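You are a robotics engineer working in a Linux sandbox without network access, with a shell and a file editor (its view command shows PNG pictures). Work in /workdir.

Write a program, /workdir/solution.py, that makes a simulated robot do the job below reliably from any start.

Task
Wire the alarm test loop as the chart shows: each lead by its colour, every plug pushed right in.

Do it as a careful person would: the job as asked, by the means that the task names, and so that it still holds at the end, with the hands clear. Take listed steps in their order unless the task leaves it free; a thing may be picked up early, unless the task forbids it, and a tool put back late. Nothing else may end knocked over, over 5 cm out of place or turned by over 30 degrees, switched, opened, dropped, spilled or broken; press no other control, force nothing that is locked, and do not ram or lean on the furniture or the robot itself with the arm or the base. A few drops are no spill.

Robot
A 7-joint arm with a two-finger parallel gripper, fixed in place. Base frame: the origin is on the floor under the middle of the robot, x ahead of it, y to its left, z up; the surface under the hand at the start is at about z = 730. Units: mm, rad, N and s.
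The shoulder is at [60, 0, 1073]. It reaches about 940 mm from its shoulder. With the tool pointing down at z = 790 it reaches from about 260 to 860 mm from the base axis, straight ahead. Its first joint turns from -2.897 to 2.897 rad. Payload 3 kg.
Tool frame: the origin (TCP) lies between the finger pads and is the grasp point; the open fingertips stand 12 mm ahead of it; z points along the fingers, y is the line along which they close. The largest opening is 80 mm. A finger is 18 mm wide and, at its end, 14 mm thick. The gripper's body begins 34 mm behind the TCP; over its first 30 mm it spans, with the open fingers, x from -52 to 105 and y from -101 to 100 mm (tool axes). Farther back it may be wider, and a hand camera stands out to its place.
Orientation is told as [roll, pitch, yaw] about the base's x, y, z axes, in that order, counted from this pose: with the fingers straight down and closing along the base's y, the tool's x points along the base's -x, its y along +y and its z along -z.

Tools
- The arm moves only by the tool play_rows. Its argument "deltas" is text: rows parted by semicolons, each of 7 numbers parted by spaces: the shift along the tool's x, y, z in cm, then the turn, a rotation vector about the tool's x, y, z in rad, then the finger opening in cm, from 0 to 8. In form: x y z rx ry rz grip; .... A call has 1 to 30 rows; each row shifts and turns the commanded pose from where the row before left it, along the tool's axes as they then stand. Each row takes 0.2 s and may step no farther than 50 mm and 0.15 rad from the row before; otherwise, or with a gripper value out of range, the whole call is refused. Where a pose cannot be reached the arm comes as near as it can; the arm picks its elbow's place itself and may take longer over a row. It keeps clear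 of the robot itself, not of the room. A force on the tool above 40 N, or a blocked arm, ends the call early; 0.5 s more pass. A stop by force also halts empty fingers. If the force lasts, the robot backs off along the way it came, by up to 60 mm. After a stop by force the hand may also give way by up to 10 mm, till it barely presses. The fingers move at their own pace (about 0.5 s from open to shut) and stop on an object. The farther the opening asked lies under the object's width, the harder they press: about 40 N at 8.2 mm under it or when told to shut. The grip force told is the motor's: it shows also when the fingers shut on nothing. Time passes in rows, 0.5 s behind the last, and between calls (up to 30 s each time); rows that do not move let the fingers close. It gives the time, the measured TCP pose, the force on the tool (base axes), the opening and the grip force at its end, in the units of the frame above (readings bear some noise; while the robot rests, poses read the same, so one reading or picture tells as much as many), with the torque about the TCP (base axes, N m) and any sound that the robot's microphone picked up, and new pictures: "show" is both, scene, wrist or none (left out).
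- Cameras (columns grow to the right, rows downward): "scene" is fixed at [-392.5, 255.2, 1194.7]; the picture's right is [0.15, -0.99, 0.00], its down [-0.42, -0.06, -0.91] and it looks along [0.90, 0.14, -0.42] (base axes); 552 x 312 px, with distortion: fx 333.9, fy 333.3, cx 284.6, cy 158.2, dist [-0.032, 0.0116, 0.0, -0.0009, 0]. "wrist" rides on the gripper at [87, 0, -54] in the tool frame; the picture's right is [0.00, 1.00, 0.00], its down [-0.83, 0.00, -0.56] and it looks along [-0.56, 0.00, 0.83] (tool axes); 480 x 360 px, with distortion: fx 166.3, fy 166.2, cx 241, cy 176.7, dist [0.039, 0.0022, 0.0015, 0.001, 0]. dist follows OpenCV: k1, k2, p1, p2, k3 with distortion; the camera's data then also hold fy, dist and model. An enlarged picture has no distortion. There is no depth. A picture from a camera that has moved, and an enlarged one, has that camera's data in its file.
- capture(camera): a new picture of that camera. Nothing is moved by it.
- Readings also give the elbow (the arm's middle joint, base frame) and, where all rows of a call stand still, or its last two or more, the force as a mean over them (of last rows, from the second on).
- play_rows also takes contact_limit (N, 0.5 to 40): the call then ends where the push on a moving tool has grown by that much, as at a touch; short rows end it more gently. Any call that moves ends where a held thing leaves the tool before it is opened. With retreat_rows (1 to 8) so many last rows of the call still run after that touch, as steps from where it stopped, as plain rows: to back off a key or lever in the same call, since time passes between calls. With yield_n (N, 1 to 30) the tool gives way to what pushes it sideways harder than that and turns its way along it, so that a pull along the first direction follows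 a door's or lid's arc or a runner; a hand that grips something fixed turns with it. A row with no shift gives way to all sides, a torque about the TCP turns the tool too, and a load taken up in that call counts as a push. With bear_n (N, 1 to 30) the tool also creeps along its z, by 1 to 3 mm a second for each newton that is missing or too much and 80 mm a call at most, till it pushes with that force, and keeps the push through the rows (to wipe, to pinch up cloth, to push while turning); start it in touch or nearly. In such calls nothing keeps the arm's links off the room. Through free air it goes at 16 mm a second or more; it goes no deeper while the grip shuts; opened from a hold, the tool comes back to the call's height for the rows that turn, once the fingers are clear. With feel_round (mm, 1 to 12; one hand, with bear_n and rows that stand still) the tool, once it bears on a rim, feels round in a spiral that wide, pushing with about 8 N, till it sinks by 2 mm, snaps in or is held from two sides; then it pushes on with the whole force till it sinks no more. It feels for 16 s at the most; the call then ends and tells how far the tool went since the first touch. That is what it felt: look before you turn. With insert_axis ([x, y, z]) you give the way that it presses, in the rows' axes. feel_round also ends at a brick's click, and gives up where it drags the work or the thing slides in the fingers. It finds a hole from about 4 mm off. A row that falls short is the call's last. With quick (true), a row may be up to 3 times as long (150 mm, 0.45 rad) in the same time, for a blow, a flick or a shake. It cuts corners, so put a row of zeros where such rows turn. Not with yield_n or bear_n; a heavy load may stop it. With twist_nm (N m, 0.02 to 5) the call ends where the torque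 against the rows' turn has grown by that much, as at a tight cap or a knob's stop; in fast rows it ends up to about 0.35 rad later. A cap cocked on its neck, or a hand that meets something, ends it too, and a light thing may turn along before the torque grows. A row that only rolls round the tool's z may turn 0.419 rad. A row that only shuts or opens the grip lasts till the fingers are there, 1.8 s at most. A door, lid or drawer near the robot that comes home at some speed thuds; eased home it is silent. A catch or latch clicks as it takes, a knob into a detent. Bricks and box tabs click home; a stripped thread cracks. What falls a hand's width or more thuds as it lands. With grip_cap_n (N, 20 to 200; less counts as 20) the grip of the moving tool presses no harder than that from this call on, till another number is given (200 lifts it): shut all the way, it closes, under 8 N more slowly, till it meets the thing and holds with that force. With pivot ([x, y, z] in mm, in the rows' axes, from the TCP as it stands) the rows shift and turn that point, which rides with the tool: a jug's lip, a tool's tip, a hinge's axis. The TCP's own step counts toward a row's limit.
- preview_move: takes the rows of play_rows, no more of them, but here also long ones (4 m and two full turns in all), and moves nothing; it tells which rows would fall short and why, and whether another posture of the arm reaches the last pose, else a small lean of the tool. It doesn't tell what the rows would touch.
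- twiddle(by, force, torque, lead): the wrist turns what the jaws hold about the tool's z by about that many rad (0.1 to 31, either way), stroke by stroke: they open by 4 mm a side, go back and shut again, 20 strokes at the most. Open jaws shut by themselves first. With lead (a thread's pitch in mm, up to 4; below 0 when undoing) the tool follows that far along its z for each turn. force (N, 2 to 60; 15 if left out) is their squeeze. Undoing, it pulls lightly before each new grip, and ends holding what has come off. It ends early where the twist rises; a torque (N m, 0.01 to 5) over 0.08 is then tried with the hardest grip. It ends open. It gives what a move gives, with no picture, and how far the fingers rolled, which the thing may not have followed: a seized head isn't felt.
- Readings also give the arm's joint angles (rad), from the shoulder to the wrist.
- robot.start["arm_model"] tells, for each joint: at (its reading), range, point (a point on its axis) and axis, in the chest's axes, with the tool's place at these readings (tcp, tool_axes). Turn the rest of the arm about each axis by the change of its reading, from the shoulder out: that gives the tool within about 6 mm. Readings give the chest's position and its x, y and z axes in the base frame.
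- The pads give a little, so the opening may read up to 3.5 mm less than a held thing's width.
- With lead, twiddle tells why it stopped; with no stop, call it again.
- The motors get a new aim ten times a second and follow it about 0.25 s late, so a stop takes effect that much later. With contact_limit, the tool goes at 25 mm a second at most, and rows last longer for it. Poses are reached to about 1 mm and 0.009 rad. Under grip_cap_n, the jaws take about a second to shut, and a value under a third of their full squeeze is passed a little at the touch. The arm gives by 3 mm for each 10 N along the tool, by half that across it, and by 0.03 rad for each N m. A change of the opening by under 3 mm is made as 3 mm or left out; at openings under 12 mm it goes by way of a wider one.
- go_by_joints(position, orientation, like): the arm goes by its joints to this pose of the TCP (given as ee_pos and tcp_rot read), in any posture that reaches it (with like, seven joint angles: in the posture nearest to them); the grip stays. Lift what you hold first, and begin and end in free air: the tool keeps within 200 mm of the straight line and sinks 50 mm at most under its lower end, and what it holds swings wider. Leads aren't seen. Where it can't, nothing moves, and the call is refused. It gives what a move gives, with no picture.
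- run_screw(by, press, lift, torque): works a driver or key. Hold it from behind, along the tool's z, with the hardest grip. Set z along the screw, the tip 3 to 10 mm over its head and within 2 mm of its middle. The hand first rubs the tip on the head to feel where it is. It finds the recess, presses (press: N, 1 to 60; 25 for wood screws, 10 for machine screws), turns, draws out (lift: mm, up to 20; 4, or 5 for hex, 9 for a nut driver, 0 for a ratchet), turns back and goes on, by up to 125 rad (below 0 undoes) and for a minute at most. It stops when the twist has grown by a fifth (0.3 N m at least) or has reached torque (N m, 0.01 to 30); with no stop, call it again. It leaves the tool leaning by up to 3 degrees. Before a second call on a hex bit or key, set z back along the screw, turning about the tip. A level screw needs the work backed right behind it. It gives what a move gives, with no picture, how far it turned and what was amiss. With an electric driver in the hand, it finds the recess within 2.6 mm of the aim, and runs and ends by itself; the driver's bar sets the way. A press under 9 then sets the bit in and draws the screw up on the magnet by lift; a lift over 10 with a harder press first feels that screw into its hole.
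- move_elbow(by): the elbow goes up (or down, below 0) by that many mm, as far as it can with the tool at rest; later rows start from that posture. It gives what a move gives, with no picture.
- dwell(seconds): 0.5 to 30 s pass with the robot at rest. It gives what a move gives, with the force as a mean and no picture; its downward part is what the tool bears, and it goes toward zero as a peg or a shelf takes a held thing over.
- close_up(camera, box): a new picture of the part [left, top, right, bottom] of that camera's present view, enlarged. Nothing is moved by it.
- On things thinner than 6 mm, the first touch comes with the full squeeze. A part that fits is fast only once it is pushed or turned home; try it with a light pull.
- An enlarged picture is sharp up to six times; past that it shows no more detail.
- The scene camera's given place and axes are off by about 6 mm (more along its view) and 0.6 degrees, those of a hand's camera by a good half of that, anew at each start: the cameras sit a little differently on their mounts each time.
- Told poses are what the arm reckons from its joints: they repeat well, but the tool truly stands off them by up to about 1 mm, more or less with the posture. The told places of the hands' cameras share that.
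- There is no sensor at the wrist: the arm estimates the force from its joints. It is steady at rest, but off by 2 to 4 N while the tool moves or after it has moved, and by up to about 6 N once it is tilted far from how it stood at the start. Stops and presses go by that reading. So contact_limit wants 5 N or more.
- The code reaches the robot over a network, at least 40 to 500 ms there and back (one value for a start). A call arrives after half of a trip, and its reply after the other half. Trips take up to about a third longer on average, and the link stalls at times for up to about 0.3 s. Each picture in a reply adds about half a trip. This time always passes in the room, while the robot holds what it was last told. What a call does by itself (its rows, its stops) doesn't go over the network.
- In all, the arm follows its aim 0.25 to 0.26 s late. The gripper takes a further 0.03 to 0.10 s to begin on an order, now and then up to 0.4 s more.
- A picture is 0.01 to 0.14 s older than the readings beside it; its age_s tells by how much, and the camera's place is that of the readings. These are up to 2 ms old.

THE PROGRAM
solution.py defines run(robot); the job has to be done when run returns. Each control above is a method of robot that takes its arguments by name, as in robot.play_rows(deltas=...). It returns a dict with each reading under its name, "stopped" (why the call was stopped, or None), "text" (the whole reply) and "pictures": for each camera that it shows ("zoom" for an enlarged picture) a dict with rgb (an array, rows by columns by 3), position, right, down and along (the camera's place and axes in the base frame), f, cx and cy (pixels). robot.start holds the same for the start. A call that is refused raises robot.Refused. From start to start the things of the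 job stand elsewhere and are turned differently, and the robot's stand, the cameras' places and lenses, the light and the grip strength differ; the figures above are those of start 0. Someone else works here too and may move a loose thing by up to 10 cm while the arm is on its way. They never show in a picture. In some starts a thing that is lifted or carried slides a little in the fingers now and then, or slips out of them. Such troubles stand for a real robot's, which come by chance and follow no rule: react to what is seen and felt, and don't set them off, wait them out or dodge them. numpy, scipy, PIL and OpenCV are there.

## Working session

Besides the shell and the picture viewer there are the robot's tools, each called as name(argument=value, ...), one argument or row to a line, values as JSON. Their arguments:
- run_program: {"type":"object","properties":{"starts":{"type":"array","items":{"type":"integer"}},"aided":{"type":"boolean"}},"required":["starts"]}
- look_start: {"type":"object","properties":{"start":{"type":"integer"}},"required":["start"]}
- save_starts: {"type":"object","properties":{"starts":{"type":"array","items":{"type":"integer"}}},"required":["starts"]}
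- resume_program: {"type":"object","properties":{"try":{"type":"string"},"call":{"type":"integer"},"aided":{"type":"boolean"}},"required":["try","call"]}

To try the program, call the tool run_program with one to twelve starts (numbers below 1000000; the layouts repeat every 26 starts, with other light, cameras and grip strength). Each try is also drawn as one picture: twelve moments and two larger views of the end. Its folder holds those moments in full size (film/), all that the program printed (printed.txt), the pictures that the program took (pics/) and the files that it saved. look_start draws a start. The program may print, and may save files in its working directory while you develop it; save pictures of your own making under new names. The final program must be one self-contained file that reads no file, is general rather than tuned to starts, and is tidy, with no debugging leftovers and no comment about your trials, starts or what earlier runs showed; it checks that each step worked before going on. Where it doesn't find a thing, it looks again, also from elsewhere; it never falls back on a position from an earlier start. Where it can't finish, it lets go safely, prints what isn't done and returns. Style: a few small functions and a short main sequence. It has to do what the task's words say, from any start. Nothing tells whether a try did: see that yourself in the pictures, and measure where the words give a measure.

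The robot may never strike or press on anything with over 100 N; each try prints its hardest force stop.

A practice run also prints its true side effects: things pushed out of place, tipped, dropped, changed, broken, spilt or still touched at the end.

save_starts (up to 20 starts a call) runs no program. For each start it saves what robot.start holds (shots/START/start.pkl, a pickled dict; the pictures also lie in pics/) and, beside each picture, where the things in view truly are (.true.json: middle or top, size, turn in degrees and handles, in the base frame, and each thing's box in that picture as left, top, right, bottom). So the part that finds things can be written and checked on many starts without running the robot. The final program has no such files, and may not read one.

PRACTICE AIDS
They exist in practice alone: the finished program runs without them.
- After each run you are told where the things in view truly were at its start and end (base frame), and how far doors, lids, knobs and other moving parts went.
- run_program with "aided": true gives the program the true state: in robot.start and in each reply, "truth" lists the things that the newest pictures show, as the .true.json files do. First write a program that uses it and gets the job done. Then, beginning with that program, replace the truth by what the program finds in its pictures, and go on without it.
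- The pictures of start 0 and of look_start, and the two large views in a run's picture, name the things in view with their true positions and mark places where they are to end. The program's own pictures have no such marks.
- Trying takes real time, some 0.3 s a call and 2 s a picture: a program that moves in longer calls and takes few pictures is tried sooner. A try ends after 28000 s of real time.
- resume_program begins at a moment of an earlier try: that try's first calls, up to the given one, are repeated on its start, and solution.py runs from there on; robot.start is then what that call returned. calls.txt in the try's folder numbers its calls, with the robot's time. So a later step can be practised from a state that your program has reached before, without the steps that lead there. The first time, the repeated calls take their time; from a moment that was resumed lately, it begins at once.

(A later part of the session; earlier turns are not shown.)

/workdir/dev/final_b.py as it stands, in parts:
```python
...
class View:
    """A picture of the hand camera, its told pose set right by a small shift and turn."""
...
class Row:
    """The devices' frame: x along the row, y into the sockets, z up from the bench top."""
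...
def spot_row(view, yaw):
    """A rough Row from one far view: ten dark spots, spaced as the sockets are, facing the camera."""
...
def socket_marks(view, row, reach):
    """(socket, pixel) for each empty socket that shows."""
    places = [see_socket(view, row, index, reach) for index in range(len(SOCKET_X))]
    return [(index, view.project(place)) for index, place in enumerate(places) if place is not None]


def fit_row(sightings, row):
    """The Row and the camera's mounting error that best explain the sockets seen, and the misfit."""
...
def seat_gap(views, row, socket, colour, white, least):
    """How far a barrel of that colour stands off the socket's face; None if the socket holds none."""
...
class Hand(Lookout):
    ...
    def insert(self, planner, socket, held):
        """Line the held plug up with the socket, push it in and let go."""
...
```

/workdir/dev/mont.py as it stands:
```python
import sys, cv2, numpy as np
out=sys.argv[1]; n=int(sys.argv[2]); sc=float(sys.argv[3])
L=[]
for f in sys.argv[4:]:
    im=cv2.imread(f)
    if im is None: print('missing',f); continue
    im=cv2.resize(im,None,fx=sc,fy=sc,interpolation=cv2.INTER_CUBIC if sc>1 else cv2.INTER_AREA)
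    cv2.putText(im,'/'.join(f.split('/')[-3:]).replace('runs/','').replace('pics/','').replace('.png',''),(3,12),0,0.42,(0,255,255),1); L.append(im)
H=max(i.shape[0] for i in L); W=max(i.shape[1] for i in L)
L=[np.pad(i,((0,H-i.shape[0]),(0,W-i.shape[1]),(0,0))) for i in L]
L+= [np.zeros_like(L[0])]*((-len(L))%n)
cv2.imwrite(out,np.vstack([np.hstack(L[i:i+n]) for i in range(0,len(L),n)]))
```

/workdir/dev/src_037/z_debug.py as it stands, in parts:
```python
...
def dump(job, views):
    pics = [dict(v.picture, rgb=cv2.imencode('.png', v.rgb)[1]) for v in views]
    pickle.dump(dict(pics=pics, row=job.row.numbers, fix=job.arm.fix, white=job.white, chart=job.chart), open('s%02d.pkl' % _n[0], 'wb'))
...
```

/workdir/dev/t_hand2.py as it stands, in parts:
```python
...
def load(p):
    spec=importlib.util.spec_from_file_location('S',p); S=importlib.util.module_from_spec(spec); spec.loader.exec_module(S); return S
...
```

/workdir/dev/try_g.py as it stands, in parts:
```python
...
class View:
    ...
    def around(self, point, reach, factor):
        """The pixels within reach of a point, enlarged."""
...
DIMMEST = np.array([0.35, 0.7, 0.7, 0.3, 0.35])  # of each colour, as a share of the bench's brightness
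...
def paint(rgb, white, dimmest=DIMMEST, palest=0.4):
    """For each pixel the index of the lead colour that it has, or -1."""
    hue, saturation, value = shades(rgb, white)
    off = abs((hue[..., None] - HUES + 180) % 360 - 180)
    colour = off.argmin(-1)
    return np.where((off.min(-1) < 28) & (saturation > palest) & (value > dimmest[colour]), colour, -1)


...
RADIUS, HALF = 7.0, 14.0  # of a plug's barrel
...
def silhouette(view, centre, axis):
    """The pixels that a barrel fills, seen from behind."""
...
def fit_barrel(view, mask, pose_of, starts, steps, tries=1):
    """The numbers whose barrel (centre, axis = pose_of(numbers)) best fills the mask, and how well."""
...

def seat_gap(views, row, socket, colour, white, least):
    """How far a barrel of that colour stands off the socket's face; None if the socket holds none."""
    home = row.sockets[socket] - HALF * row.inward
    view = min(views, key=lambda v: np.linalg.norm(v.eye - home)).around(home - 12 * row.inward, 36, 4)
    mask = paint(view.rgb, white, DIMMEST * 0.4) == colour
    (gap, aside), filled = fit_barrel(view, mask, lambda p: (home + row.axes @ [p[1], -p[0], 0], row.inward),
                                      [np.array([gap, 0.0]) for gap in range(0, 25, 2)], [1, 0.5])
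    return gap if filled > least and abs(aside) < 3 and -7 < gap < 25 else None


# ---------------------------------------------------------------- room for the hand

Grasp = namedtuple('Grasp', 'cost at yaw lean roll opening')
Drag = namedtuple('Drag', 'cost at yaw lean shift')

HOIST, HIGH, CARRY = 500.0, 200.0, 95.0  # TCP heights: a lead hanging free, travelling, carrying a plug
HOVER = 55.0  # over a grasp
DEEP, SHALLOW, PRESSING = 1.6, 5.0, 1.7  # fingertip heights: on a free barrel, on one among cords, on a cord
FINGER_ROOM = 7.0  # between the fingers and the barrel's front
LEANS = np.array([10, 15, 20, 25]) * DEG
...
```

View /workdir/dev/m.png

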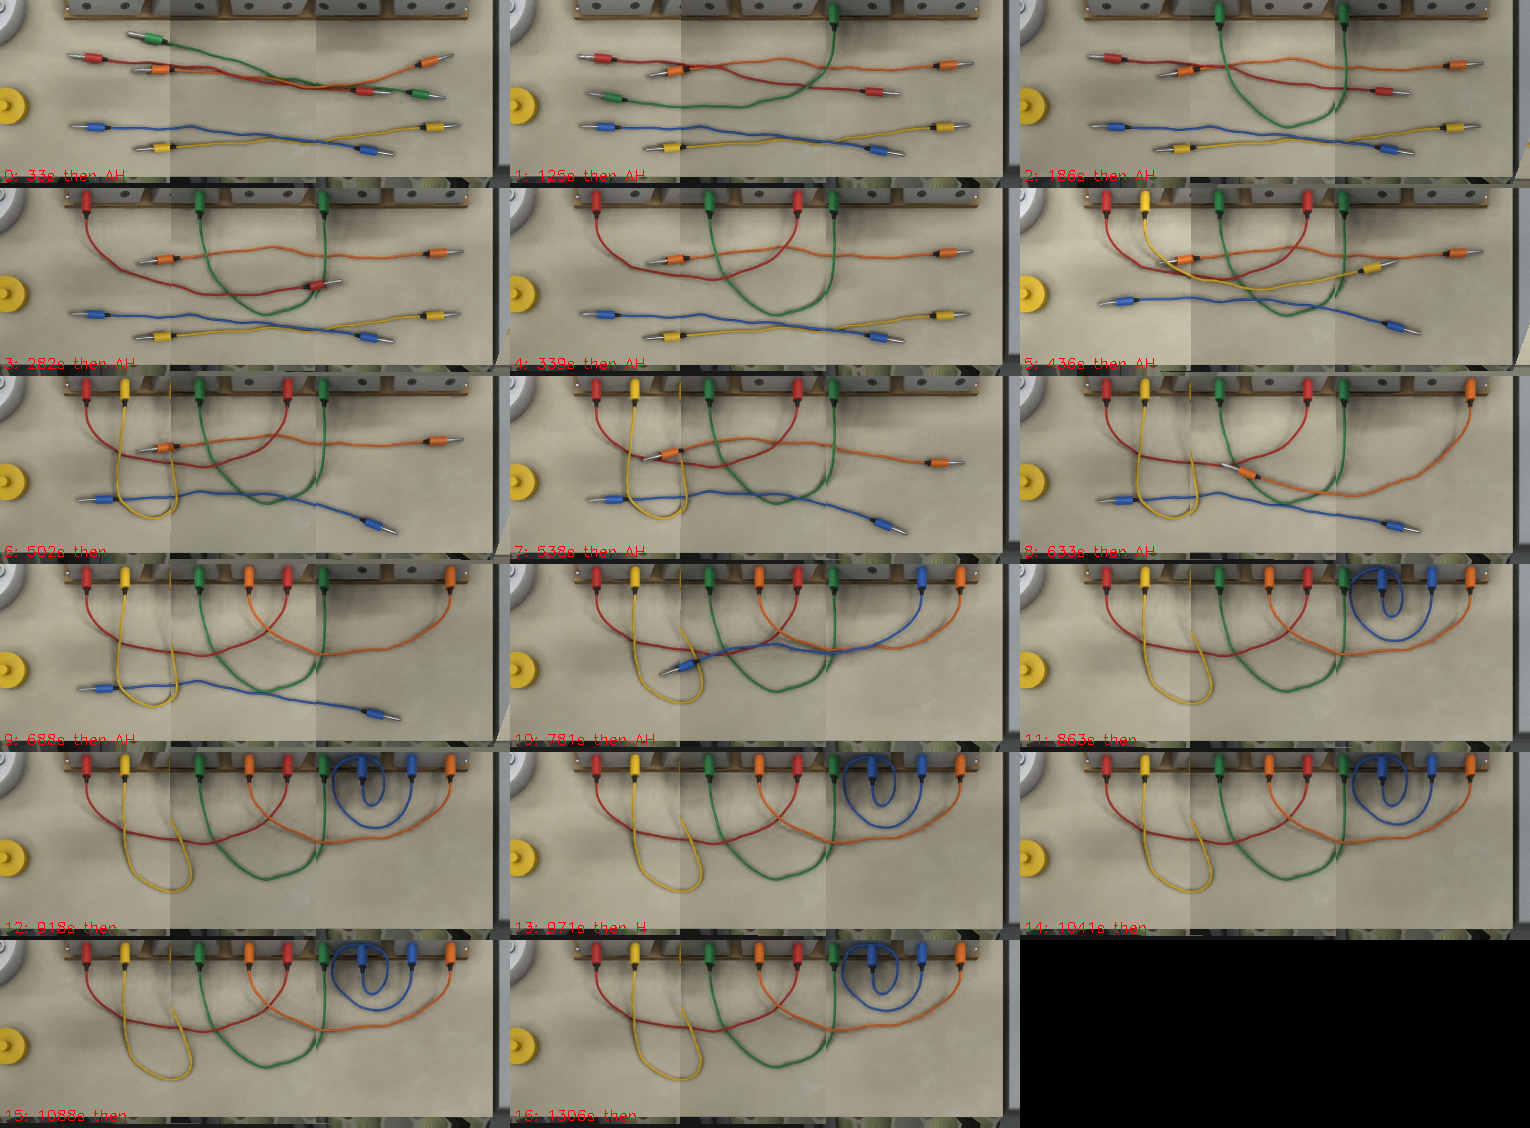

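View /workdir/runs/040_start3022/film.png

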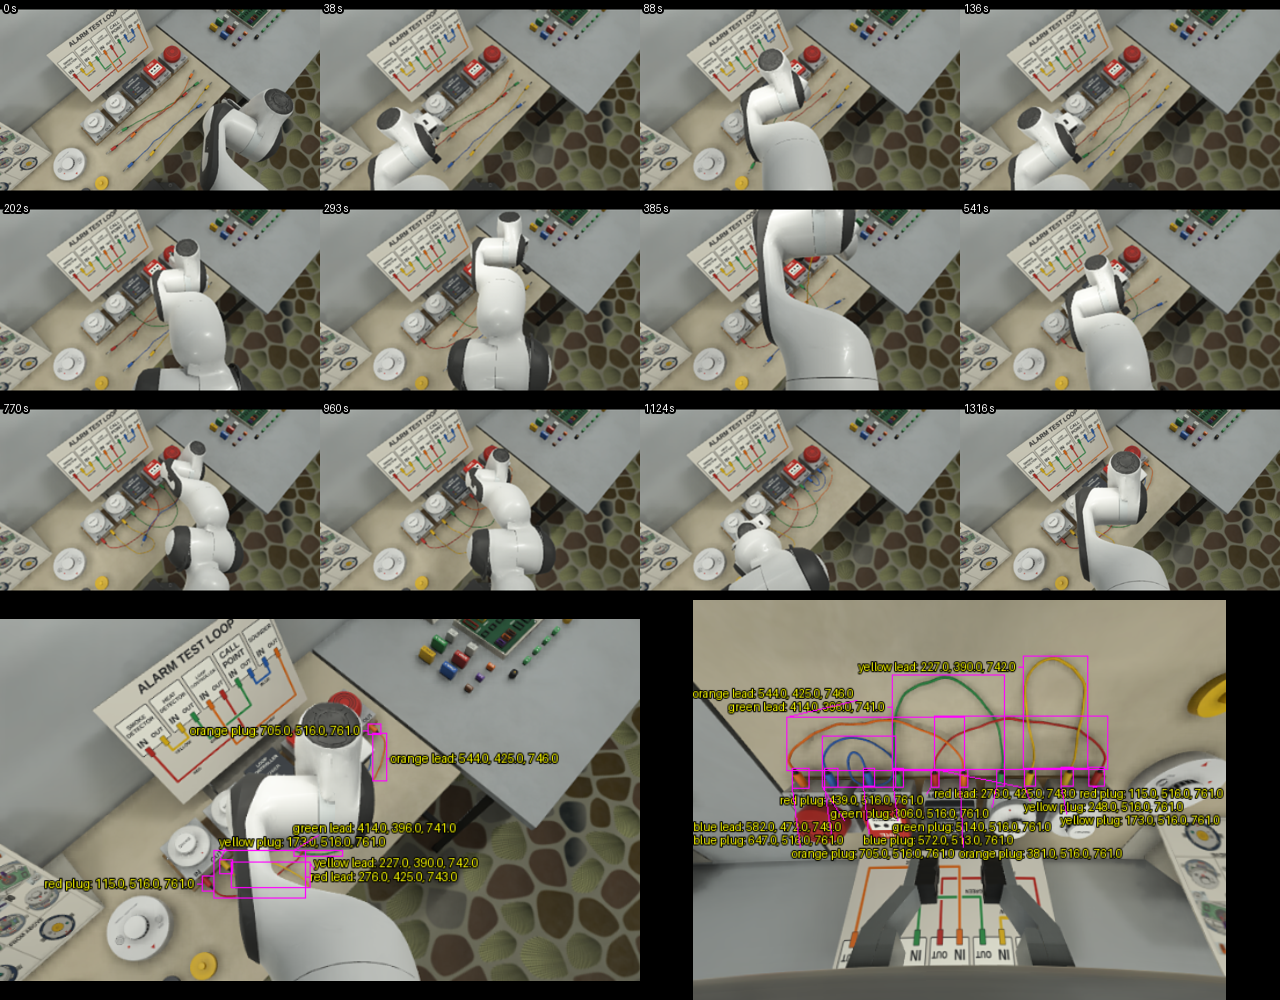

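```bash
cd /workdir; cat > dev/kinds.py <<'E'
import sys,glob,json
# usage: run t0 t1 kinds -> picture files
d='runs/'+sys.argv[1]; t0,t1=map(float,sys.argv[2:4])
calls=[l.split() for l in open(d+'/calls.txt')]
pics=sorted(glob.glob(d+'/pics/*.png'),key=lambda p:int(p.split('/')[-1].split('_')[0]))
pics=[p for p in pics if not p.split('/')[-1].startswith('000')]
shots=[c for c in calls if c[3] in('capture','close_up')]
for c,p in zip(shots,pics):
    j=json.load(open(p[:-3]+'json'))
    kind='S' if abs(j['f']/166-1.6)<0.15 and j['position'][2]>960 and j['along'][2]<-0.85 else 'A' if j['f']/166>4.25 else 'H' if j['f']/166>3.7 else '.'
    if kind in sys.argv[4] and t0<=float(c[1])<=t1: print(p); print(c[0],c[1],kind,p,file=sys.stderr)
E
python3 dev/mont.py dev/m.png 3 1.0 $(python3 dev/kinds.py 040_start3022 781 1050 AH) $(python3 dev/kinds.py 040_start3022 1300 1320 S); python3 dev/surveys2.py 039_start3018 0 29 dev/m2.png
```

```text
334 796.8 A runs/040_start3022/pics/380_zoom.png
340 822.1 H runs/040_start3022/pics/387_zoom.png
458 1003.8 H runs/040_start3022/pics/508_zoom.png
653 1306.4 S runs/040_start3022/pics/708_zoom.png
655 1309.3 S runs/040_start3022/pics/710_zoom.png
657 1312.0 S runs/040_start3022/pics/712_zoom.png
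```

View /workdir/dev/m.png

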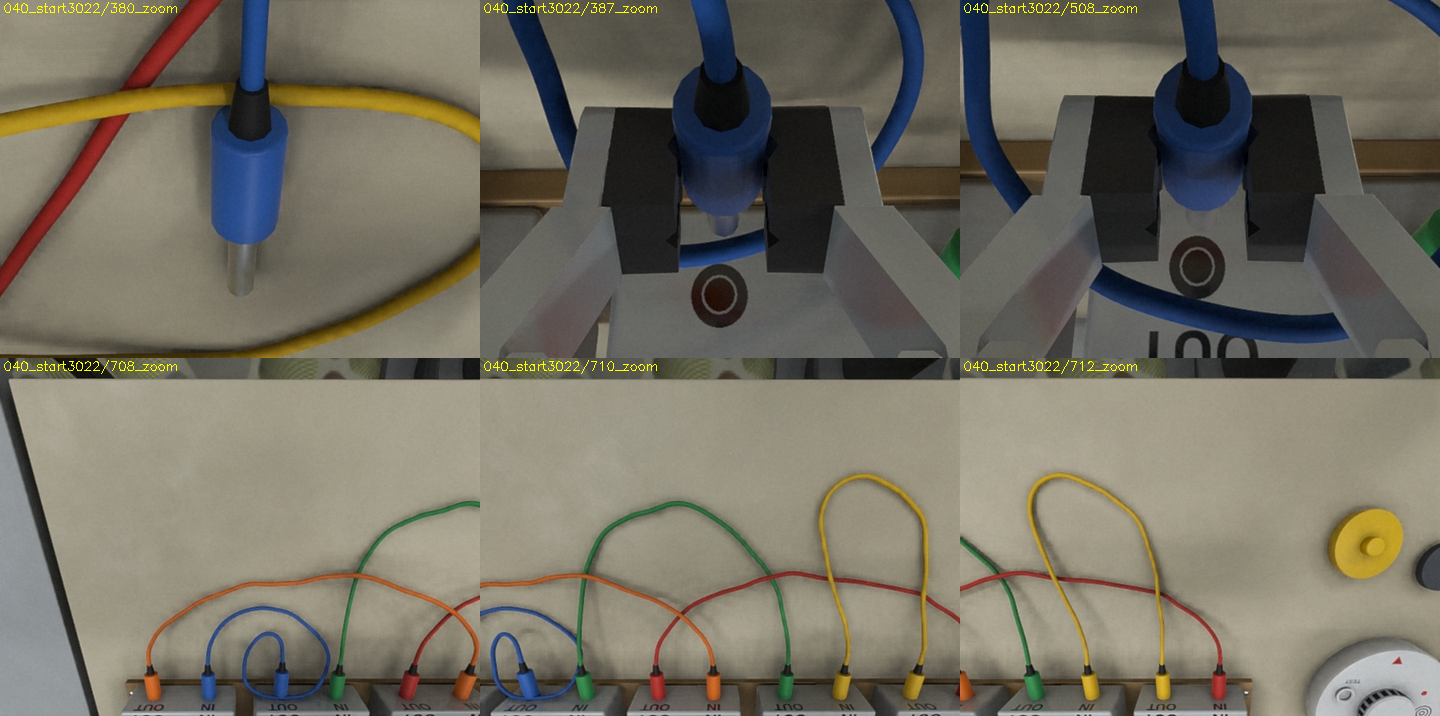

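View /workdir/dev/m2.png

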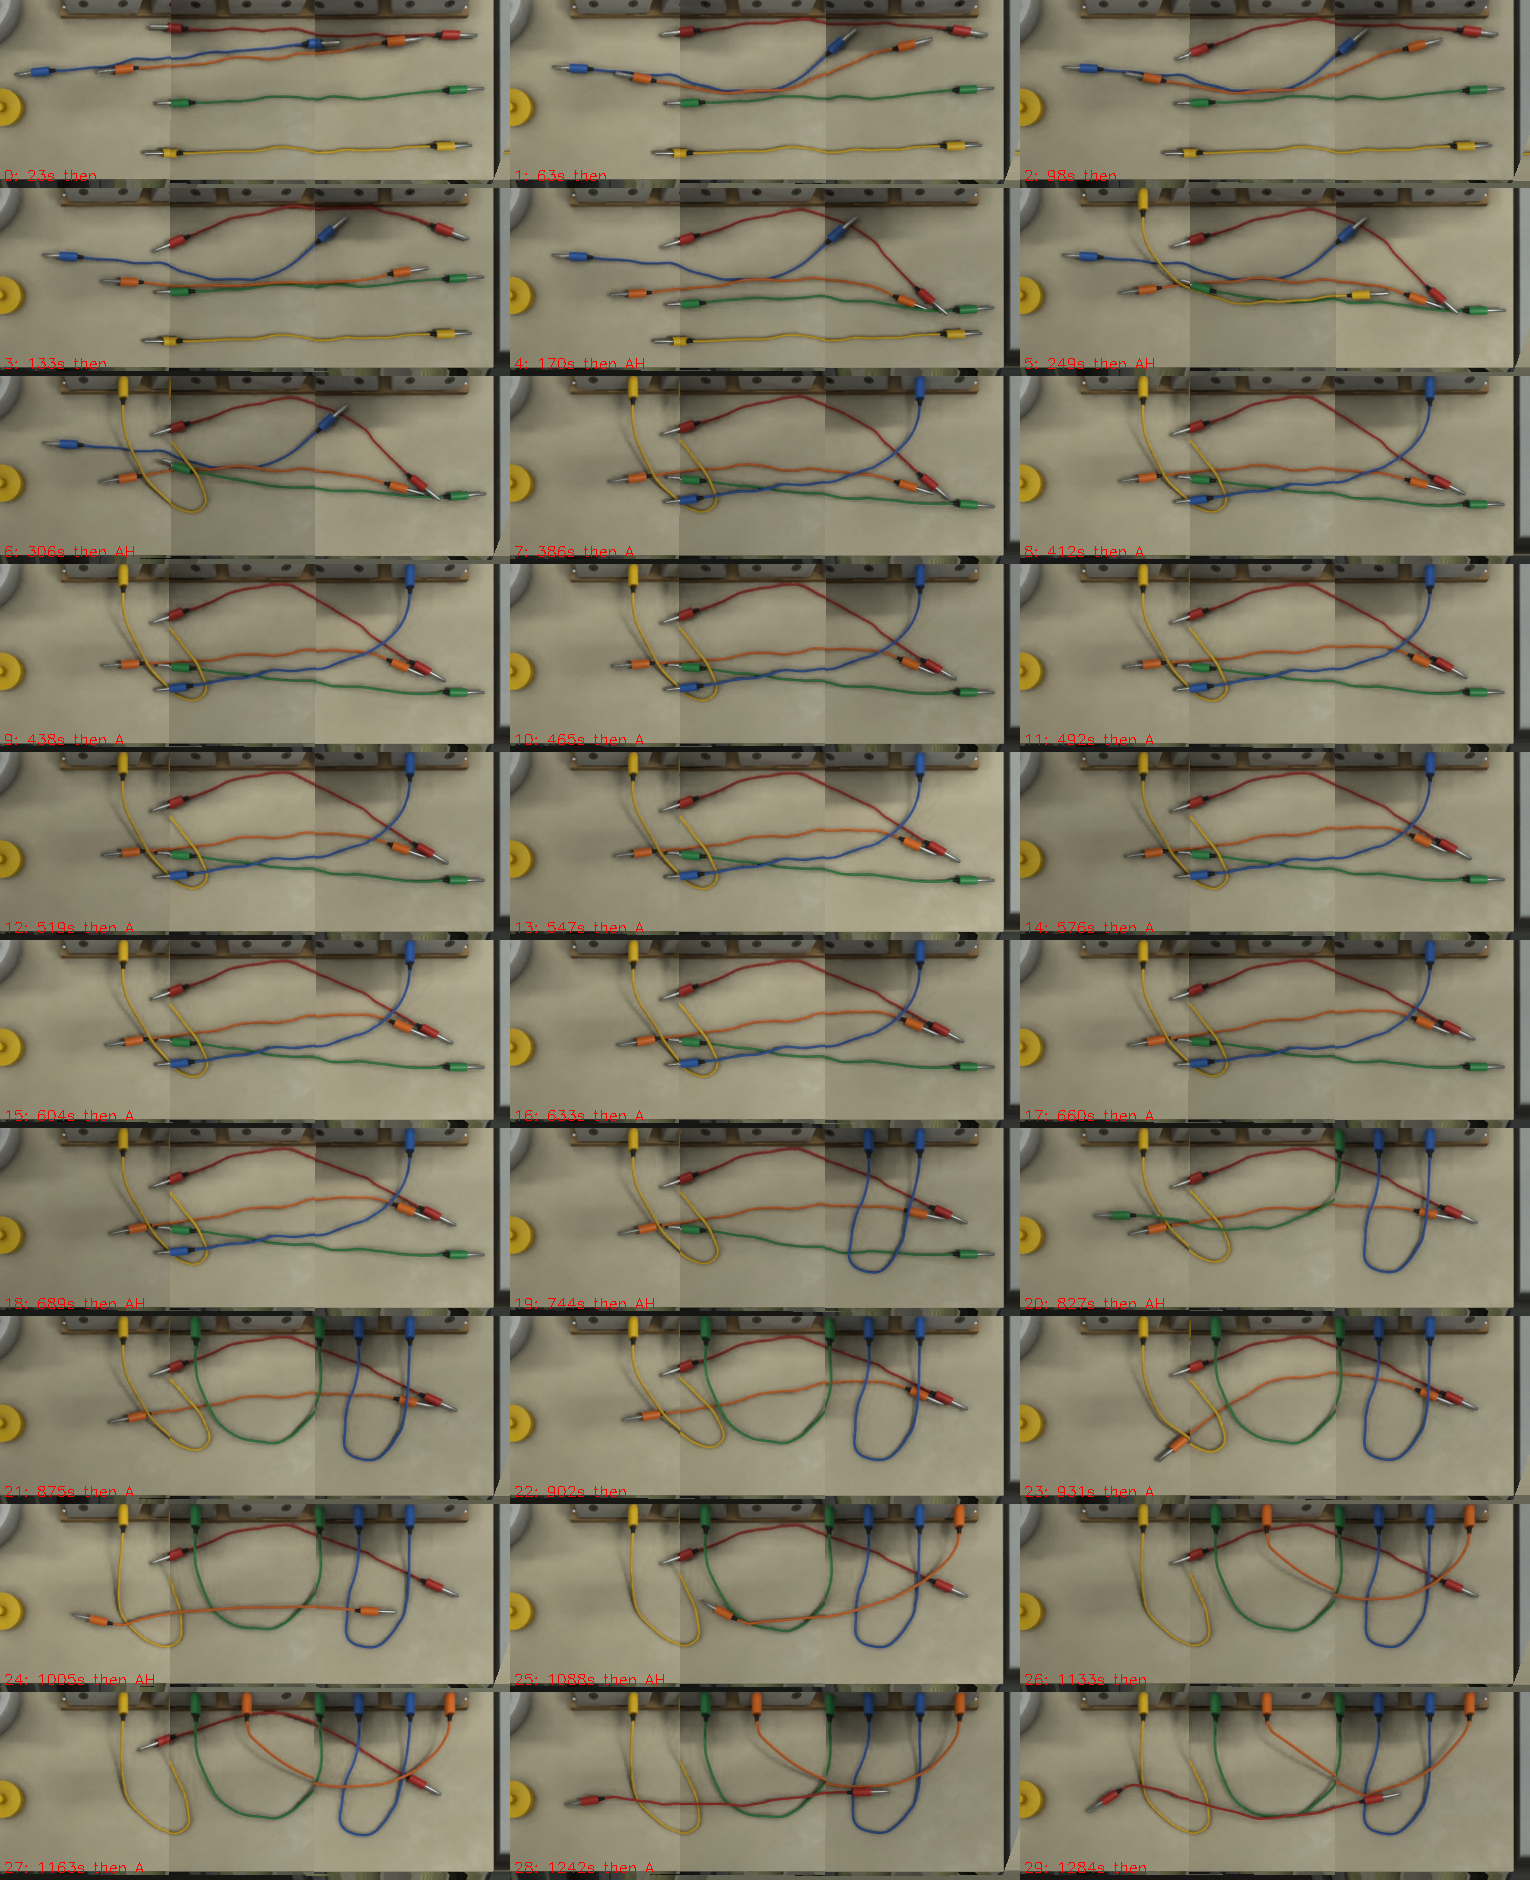

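```bash
cd /workdir; cat > dev/replay.py <<'E'
# rebuilds row, fix and surveys of a run without logs
import sys,glob,json,cv2,pickle,os,numpy as np,importlib.util
def load(p):
    spec=importlib.util.spec_from_file_location('S',p); S=importlib.util.module_from_spec(spec); spec.loader.exec_module(S); return S
def pic(p):
    j=json.load(open(p[:-3]+'json')); j={k:(np.array(v,float) if isinstance(v,list) else v) for k,v in j.items()}
    j['rgb']=cv2.imread(p)[...,::-1].copy(); return j
CHART=(0,2,2,3,1,0,3,4,4,1)
def rebuild(S,run):
    d='/workdir/runs/'+run
    calls=[l.split() for l in open(d+'/calls.txt')]
    pics=sorted(glob.glob(d+'/pics/*.png'),key=lambda p:int(p.split('/')[-1].split('_')[0]))
    pics=[p for p in pics if not p.split('/')[-1].startswith('000')]
    shots=[c for c in calls if c[3] in('capture','close_up')]
    P=[]
    for c,p in zip(shots,pics):
        j=json.load(open(p[:-3]+'json'))
        kind='S' if abs(j['f']/166-1.6)<0.15 and j['position'][2]>960 and j['along'][2]<-0.85 else 'A' if j['f']/166>4.25 else 'H' if j['f']/166>3.7 else '.'
        P.append((kind,int(c[0]),float(c[1]),p))
    cache='/workdir/dev/cache/%s.pkl'%run; os.makedirs('/workdir/dev/cache',exist_ok=True)
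    if os.path.exists(cache): numbers,fix=pickle.load(open(cache,'rb')); row=S.Row(*numbers)
    else:
        row=S.spot_row(S.View(pic(P[1][3]),np.zeros(6)),np.pi/2); fix=np.zeros(6); pictures=[pic(p[3]) for p in P[2:8]]
        for reach in (20,6):
            row,fix,mis=S.fit_row([(p,S.socket_marks(S.View(p,fix),row,reach)) for p in pictures],row)
        pickle.dump((row.numbers,fix),open(cache,'wb'))
    Sv=[p for p in P if p[0]=='S']
    surveys=[Sv[i:i+3] for i in range(0,len(Sv)-2,3)]
    white=np.median(pic(surveys[0][1][3])['rgb'].reshape(-1,3),axis=0)
    return row,fix,white,surveys,P
def views(S,s,fix): return [S.View(pic(p[3]),fix) for p in s]
E
cat > dev/t_gap.py <<'E'
import sys; sys.path.insert(0,'/workdir/dev')
from replay import *
S=load(sys.argv[1]); np.set_printoptions(linewidth=200,suppress=True); A=[]
for d in sorted(glob.glob('/workdir/runs/03[89]_*')+glob.glob('/workdir/runs/040_*')):
    run=d.split('/')[-1]; row,fix,white,surveys,P=rebuild(S,run)
    for s in (surveys[-6:] if '3022' in run else surveys[-2:]):
        V=views(S,s,fix); g=np.array([S.seat_gap(V,row,k,CHART[k],white,0.55) for k in range(10)],float)
        if '3022' in run or s is surveys[-1]: print(run,g.round(1))
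        if '3022' not in run: A.append(g)
A=np.array(A); print('mean',np.nanmean(A,0).round(1),'\nsd',np.nanstd(A,0).round(1),'\nmax',np.nanmax(A,0).round(1),'\nmin',np.nanmin(A,0).round(1))
E
python3 dev/t_gap.py dev/final_b.py
```

```text
038_start3000 [-0.3 -0.9 -0.9 -0.4 -1.4 -0.8 -0.6 -1.7 -2.  -1.7]
038_start3001 [-0.6 -1.1 -1.2 -0.  -1.  -0.3 -0.6 -2.  -2.3 -1.5]
038_start3002 [-0.2 -0.9 -0.9 -0.  -1.  -0.5  0.8 -0.6 -0.9 -0. ]
038_start3003 [-0.6 -1.2 -1.3 -0.3 -0.9 -0.6 -0.6 -2.  -1.8 -1.1]
038_start3004 [-0.6 -1.3 -1.5 -0.6 -1.5 -1.  -0.4 -1.6 -1.7 -1.2]
038_start3005 [-0.3 -0.9 -1.  -0.3 -1.2 -0.9 -0.3 -1.5 -2.  -1.2]
038_start3006 [-0.6 -1.1 -1.  -0.3 -0.6 -0.1  0.1 -0.9 -0.9 -0.3]
038_start3007 [-0.6 -1.2 -1.4 -0.3 -1.7 -1.1 -0.5 -2.  -2.3 -1.4]
038_start3008 [-0.6 -0.9 -1.2 -0.  -1.1 -0.8 -0.3 -1.3 -1.7 -1.2]
038_start3009 [-0.5 -1.2 -1.5 -0.9 -1.8 -1.2 -0.6 -1.7 -2.  -1.1]
038_start3010 [-0.9 -1.6 -1.5 -0.3 -1.  -0.5 -0.5 -1.6 -1.7 -1.1]
038_start3011 [ 0.2 -0.3 -0.4 -0.3 -0.8 -0.3 -0.1 -1.1 -1.2 -0.6]
039_start3012 [ 0.1 -0.6 -0.5  0.1 -0.6 -0.2  0.3 -0.6 -1.2 -1.1]
039_start3013 [-0.7 -1.3 -1.2 -0.5 -1.3 -0.7 -0.3 -1.1 -1.5 -0.8]
039_start3014 [-0.3 -0.5 -0.8 -0.6 -1.1 -0.9 -0.6 -1.6 -2.1 -1.5]
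039_start3015 [-0.4 -0.9 -0.8 -0.5 -1.  -0.5 -0.3 -1.2 -1.5 -1.1]
039_start3016 [-0.3 -0.7 -0.9 -0.1 -0.9 -0.6 -0.1 -1.2 -1.6 -0.9]
039_start3017 [-0.6 -1.2 -1.2 -0.3 -1.2 -0.6 -0.3 -1.1 -1.4 -0.6]
039_start3018 [-0.3 -1.  -0.9 -0.  -1.1 -0.5 -0.6 -2.  -2.  -1.4]
040_start3019 [-1.  -1.7 -1.7 -0.3 -0.8 -0.2 -0.5 -1.5 -1.7 -1.3]
040_start3020 [-0.6 -1.3 -1.2 -0.6 -1.4 -0.8 -0.6 -1.5 -1.7 -1.2]
040_start3021 [-0.6 -1.5 -1.2 -1.5 -2.1 -1.7 -1.1 -2.  -2.3 -1.7]
040_start3022 [-0.3 -0.8 -1.2 -0.4 -1.4 -0.8 -0.5  0.6 -2.1 -1.5]
040_start3022 [-0.5 -0.9 -1.2 -0.6 -1.4 -0.9 -0.9  0.4 -2.5 -1.8]
040_start3022 [-0.4 -1.1 -1.2 -0.4 -1.4 -1.  -0.7  1.  -2.3 -1.5]
040_start3022 [ 0.3 -0.8 -0.7 -0.4 -1.5 -0.9 -0.9  0.4 -2.4 -1.8]
040_start3022 [-0.3 -1.  -1.3 -0.5 -1.5 -1.1 -0.9  0.  -2.4 -1.7]
040_start3022 [-0.2 -0.8 -0.9 -0.4 -1.6 -1.1 -0.9  0.1 -2.4 -1.6]
040_start3023 [-0.3 -1.2 -1.  -0.6 -1.5 -1.  -0.6 -1.7 -1.8 -1.2]
040_start3024 [-0.4 -1.  -1.1 -0.7 -1.4 -0.9 -0.4 -1.2 -1.5 -0.9]
040_start3025 [-0.4 -1.1 -0.8  0.  -0.8 -0.2 -0.2 -1.7 -1.7 -1. ]
mean [-0.4 -1.1 -1.1 -0.4 -1.2 -0.7 -0.3 -1.5 -1.7 -1.1] 
sd [0.3 0.4 0.3 0.3 0.3 0.3 0.4 0.4 0.4 0.4] 
max [ 0.2 -0.3 -0.3  0.6 -0.2  0.   0.8 -0.5 -0.6 -0. ] 
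min [-1.2 -2.  -1.8 -1.5 -2.1 -1.7 -1.1 -2.2 -2.6 -1.7]
```

```bash
cd /workdir; python3 - <<'E'
s=open('dev/final_b.py').read()
a=s.index('def seat_gap'); b=s.index('# ---------------------------------------------------------------- room for')
new='''def seat_gap(views, row, socket, colour, white, least):
    """How far a barrel of that colour stands off the socket's face; None if the socket holds none.

    Its rear rim tells the gap, for at its front a caught cord or a reflection may show the same colour.
    """
    def pose_of(numbers):
        return home + row.axes @ [numbers[1], -numbers[0], 0], row.inward

    home = row.sockets[socket] - HALF * row.inward
    view = min(views, key=lambda v: np.linalg.norm(v.eye - home)).around(home - 12 * row.inward, 36, 4)
    mask = paint(view.rgb, white, DIMMEST * 0.4) == colour
    found, filled = fit_barrel(view, mask, pose_of, [np.array([gap, 0.0]) for gap in range(0, 25, 2)], [1, 0.5])
    if not (filled > least and abs(found[1]) < 3 and -7 < found[0] < 25):
        return None
    front = silhouette(view, *pose_of(found - [HALF, 0]))
    return fit_barrel(view, np.where(front, 0.5, mask), pose_of, [found], [1, 0.5])[0][0]


'''
open('dev/try_g.py','w').write(s[:a]+new+s[b:])
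E
python3 dev/t_gap.py dev/try_g.py | tail -22
```

```text
039_start3013 [ 0.6 -0.  -0.3  0.2  0.6  0.4  0.5  0.8  1.2  0.2]
039_start3014 [ 1.4 -0.3  0.8  0.4  0.3  0.3 -0.6 -0.9  1.3  0.2]
039_start3015 [0.9 0.6 0.1 1.  0.6 0.8 1.  1.6 1.1 0.2]
039_start3016 [ 1.3  1.2  0.8 -0.1  1.1  0.9  0.2  1.4  1.4  0.9]
039_start3017 [ 0.9 -0.9 -1.2  0.7  0.9  0.9  1.2  1.8  1.5  0.6]
039_start3018 [ 1.2  1.4  0.7 -0.  -0.2  0.8  0.4  1.   1.1  0.9]
040_start3019 [0.3 0.3 0.3 0.9 1.2 0.9 0.4 0.9 1.  0.9]
040_start3020 [0.8 0.8 0.2 0.2 0.7 0.6 0.5 1.  1.3 0.8]
040_start3021 [ 0.8  0.3 -0.  -0.6 -0.3 -0.6  0.   0.6  0.6  0.5]
040_start3022 [1.1 1.2 0.6 0.6 0.7 0.4 0.  4.1 0.9 0. ]
040_start3022 [ 0.8  1.   0.2  0.6  0.5  0.6 -0.9  4.1  0.6  0.1]
040_start3022 [ 0.8  0.6  0.3  0.3  0.6  0.5  0.1  4.1 -0.6  0.5]
040_start3022 [ 1.2 -0.6  0.3  0.3  0.8  0.6 -0.9  3.8  0.3 -1.3]
040_start3022 [ 1.   0.7  0.3  0.3  0.5  0.4 -0.6  3.8  0.5  0. ]
040_start3022 [ 1.2 -0.6  0.6  0.2 -0.5  0.3 -0.9  3.8  0.8  0.3]
040_start3023 [ 0.8  0.5 -0.   0.6 -0.1  0.6 -0.1  0.9 -1.2  0.3]
040_start3024 [0.8 0.5 0.1 0.5 1.1 0.5 0.5 0.8 1.1 1. ]
040_start3025 [ 0.9  1.5  1.3  0.8  1.5  0.9  0.6 -1.1  1.1  1.2]
mean [0.9 0.6 0.4 0.4 0.7 0.7 0.5 0.9 0.9 0.6] 
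sd [0.3 0.6 0.6 0.4 0.5 0.4 0.4 0.8 0.8 0.5] 
max [1.4 1.7 1.6 1.2 1.5 1.4 1.5 2.3 2.2 1.9] 
min [-0.2 -0.9 -1.2 -0.9 -1.5 -0.6 -0.6 -1.4 -2.3 -0.8]
```

```bash
cd /workdir; sed -i 's/pose_of, \[found\], \[1, 0.5\])\[0\]\[0\]/pose_of, [found + [d, 0] for d in range(6)], [1, 0.5])[0][0]/' dev/try_g.py; cat >> dev/t_gap.py <<'E'
R=A-np.nanmedian(A,1,keepdims=True); print('relative mean',np.nanmean(R,0).round(1),'\nsd',np.nanstd(R,0).round(1),'\nmax',np.nanmax(R,0).round(1)); print('common',np.nanmedian(A,1)[::2].round(1))
E
python3 dev/t_gap.py dev/try_g.py
```

```text
038_start3000 [ 0.9  0.3  0.2 -0.4  0.4  0.3  0.1  0.4  0.5 -0.3]
038_start3001 [1.3 1.7 1.6 1.1 1.3 1.4 0.2 1.7 1.1 0.8]
038_start3002 [1.2 1.5 0.9 0.7 1.1 0.9 1.1 2.  2.2 1.8]
038_start3003 [0.8 0.3 0.3 0.8 1.1 1.1 0.5 1.3 1.  0.5]
038_start3004 [ 0.3 -0.  -0.1 -0.1  0.5  0.3  0.3  0.8  1.1  0. ]
038_start3005 [1.1 0.8 0.8 0.8 0.8 0.5 0.4 1.4 1.1 0.5]
038_start3006 [ 0.7  0.3 -0.  -0.3  1.1  0.8  0.8  1.7  1.7  1.1]
038_start3007 [1.  0.9 0.6 0.8 1.  0.4 0.5 1.  0.9 0.6]
038_start3008 [0.6 0.3 0.1 0.4 0.8 0.3 0.6 0.8 1.  0.5]
038_start3009 [ 1.1  0.8  0.  -0.   0.3  0.3  0.3  1.1  0.8  0.2]
038_start3010 [ 0.4 -0.3 -0.3  0.7  0.9  0.6  0.4  1.   1.2  0.3]
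038_start3011 [1.1 1.2 0.3 0.6 0.2 0.6 1.1 1.1 1.5 0.5]
039_start3012 [1.1 1.3 0.1 0.6 0.9 1.2 0.3 1.5 0.8 0.3]
039_start3013 [ 0.6 -0.  -0.3  0.5  0.3  0.4  0.5  0.7  1.1  0.2]
039_start3014 [ 1.2  0.9  0.8  0.4  0.6  0.3 -0.6  1.1  1.3  0.1]
039_start3015 [0.8 0.8 0.1 0.8 0.8 0.8 0.9 1.5 1.3 0.2]
039_start3016 [ 1.3  1.2  0.8 -0.1  1.1  0.9  0.2  1.4  1.4  0.9]
039_start3017 [0.9 0.9 0.2 0.6 0.9 0.9 1.2 1.8 1.5 0.6]
039_start3018 [ 1.1  1.6  0.7 -0.   1.3  0.9  0.4  1.   0.9  0.9]
040_start3019 [0.3 0.3 0.3 0.9 1.2 0.9 0.4 0.9 0.9 0.9]
040_start3020 [0.8 0.5 0.2 0.2 0.7 0.5 0.5 1.1 1.1 0.6]
040_start3021 [ 0.6  0.5 -0.  -0.6 -0.3 -0.2 -0.   0.6  0.3  0.1]
040_start3022 [1.1 0.9 0.6 0.6 0.8 0.3 0.  3.8 0.6 0. ]
040_start3022 [ 0.8  1.   0.3  0.6  0.5  0.6 -0.9  4.1  0.6  0.2]
040_start3022 [0.6 0.8 0.3 0.3 0.6 0.5 0.  4.4 0.7 0.3]
040_start3022 [ 1.4  1.5  0.8  0.3  0.8  0.6 -0.9  3.8  0.5  0. ]
040_start3022 [ 0.9  0.9  0.3  0.3  0.5  0.4 -0.6  3.8  0.3  0. ]
040_start3022 [ 1.2  1.2  0.8  0.2  0.8  0.6 -0.9  3.8  0.7  0.3]
040_start3023 [ 0.8  0.3 -0.   0.2  0.8  0.6 -0.1  0.9  0.8  0.3]
040_start3024 [0.8 0.7 0.  0.5 0.8 0.5 0.5 1.  1.1 0.8]
040_start3025 [0.9 1.2 1.2 0.8 1.5 0.9 0.6 1.4 1.2 1.2]
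mean [0.8 0.7 0.4 0.5 0.8 0.7 0.5 1.2 1.1 0.6] 
sd [0.4 0.5 0.5 0.4 0.4 0.3 0.4 0.4 0.4 0.5] 
max [1.4 1.7 1.6 1.5 1.5 1.4 1.5 2.3 2.2 1.8] 
min [-0.3 -0.3 -0.3 -0.6 -0.3 -0.2 -0.6  0.4  0.3 -0.6]
relative mean [ 0.1 -0.1 -0.3 -0.3  0.  -0.1 -0.3  0.5  0.4 -0.1] 
sd [0.3 0.4 0.4 0.4 0.2 0.2 0.4 0.3 0.3 0.3] 
max [0.9 0.7 0.5 0.7 0.4 0.6 0.3 1.2 1.1 0.6]
common [0.6 1.1 0.9 0.9 0.5 1.  0.8 0.7 0.6 0.7 0.5 0.6 0.8 0.6 0.6 0.3 1.2 1.1 0.9 0.3 0.5 1.2 0.2 0.5 1.1]
```

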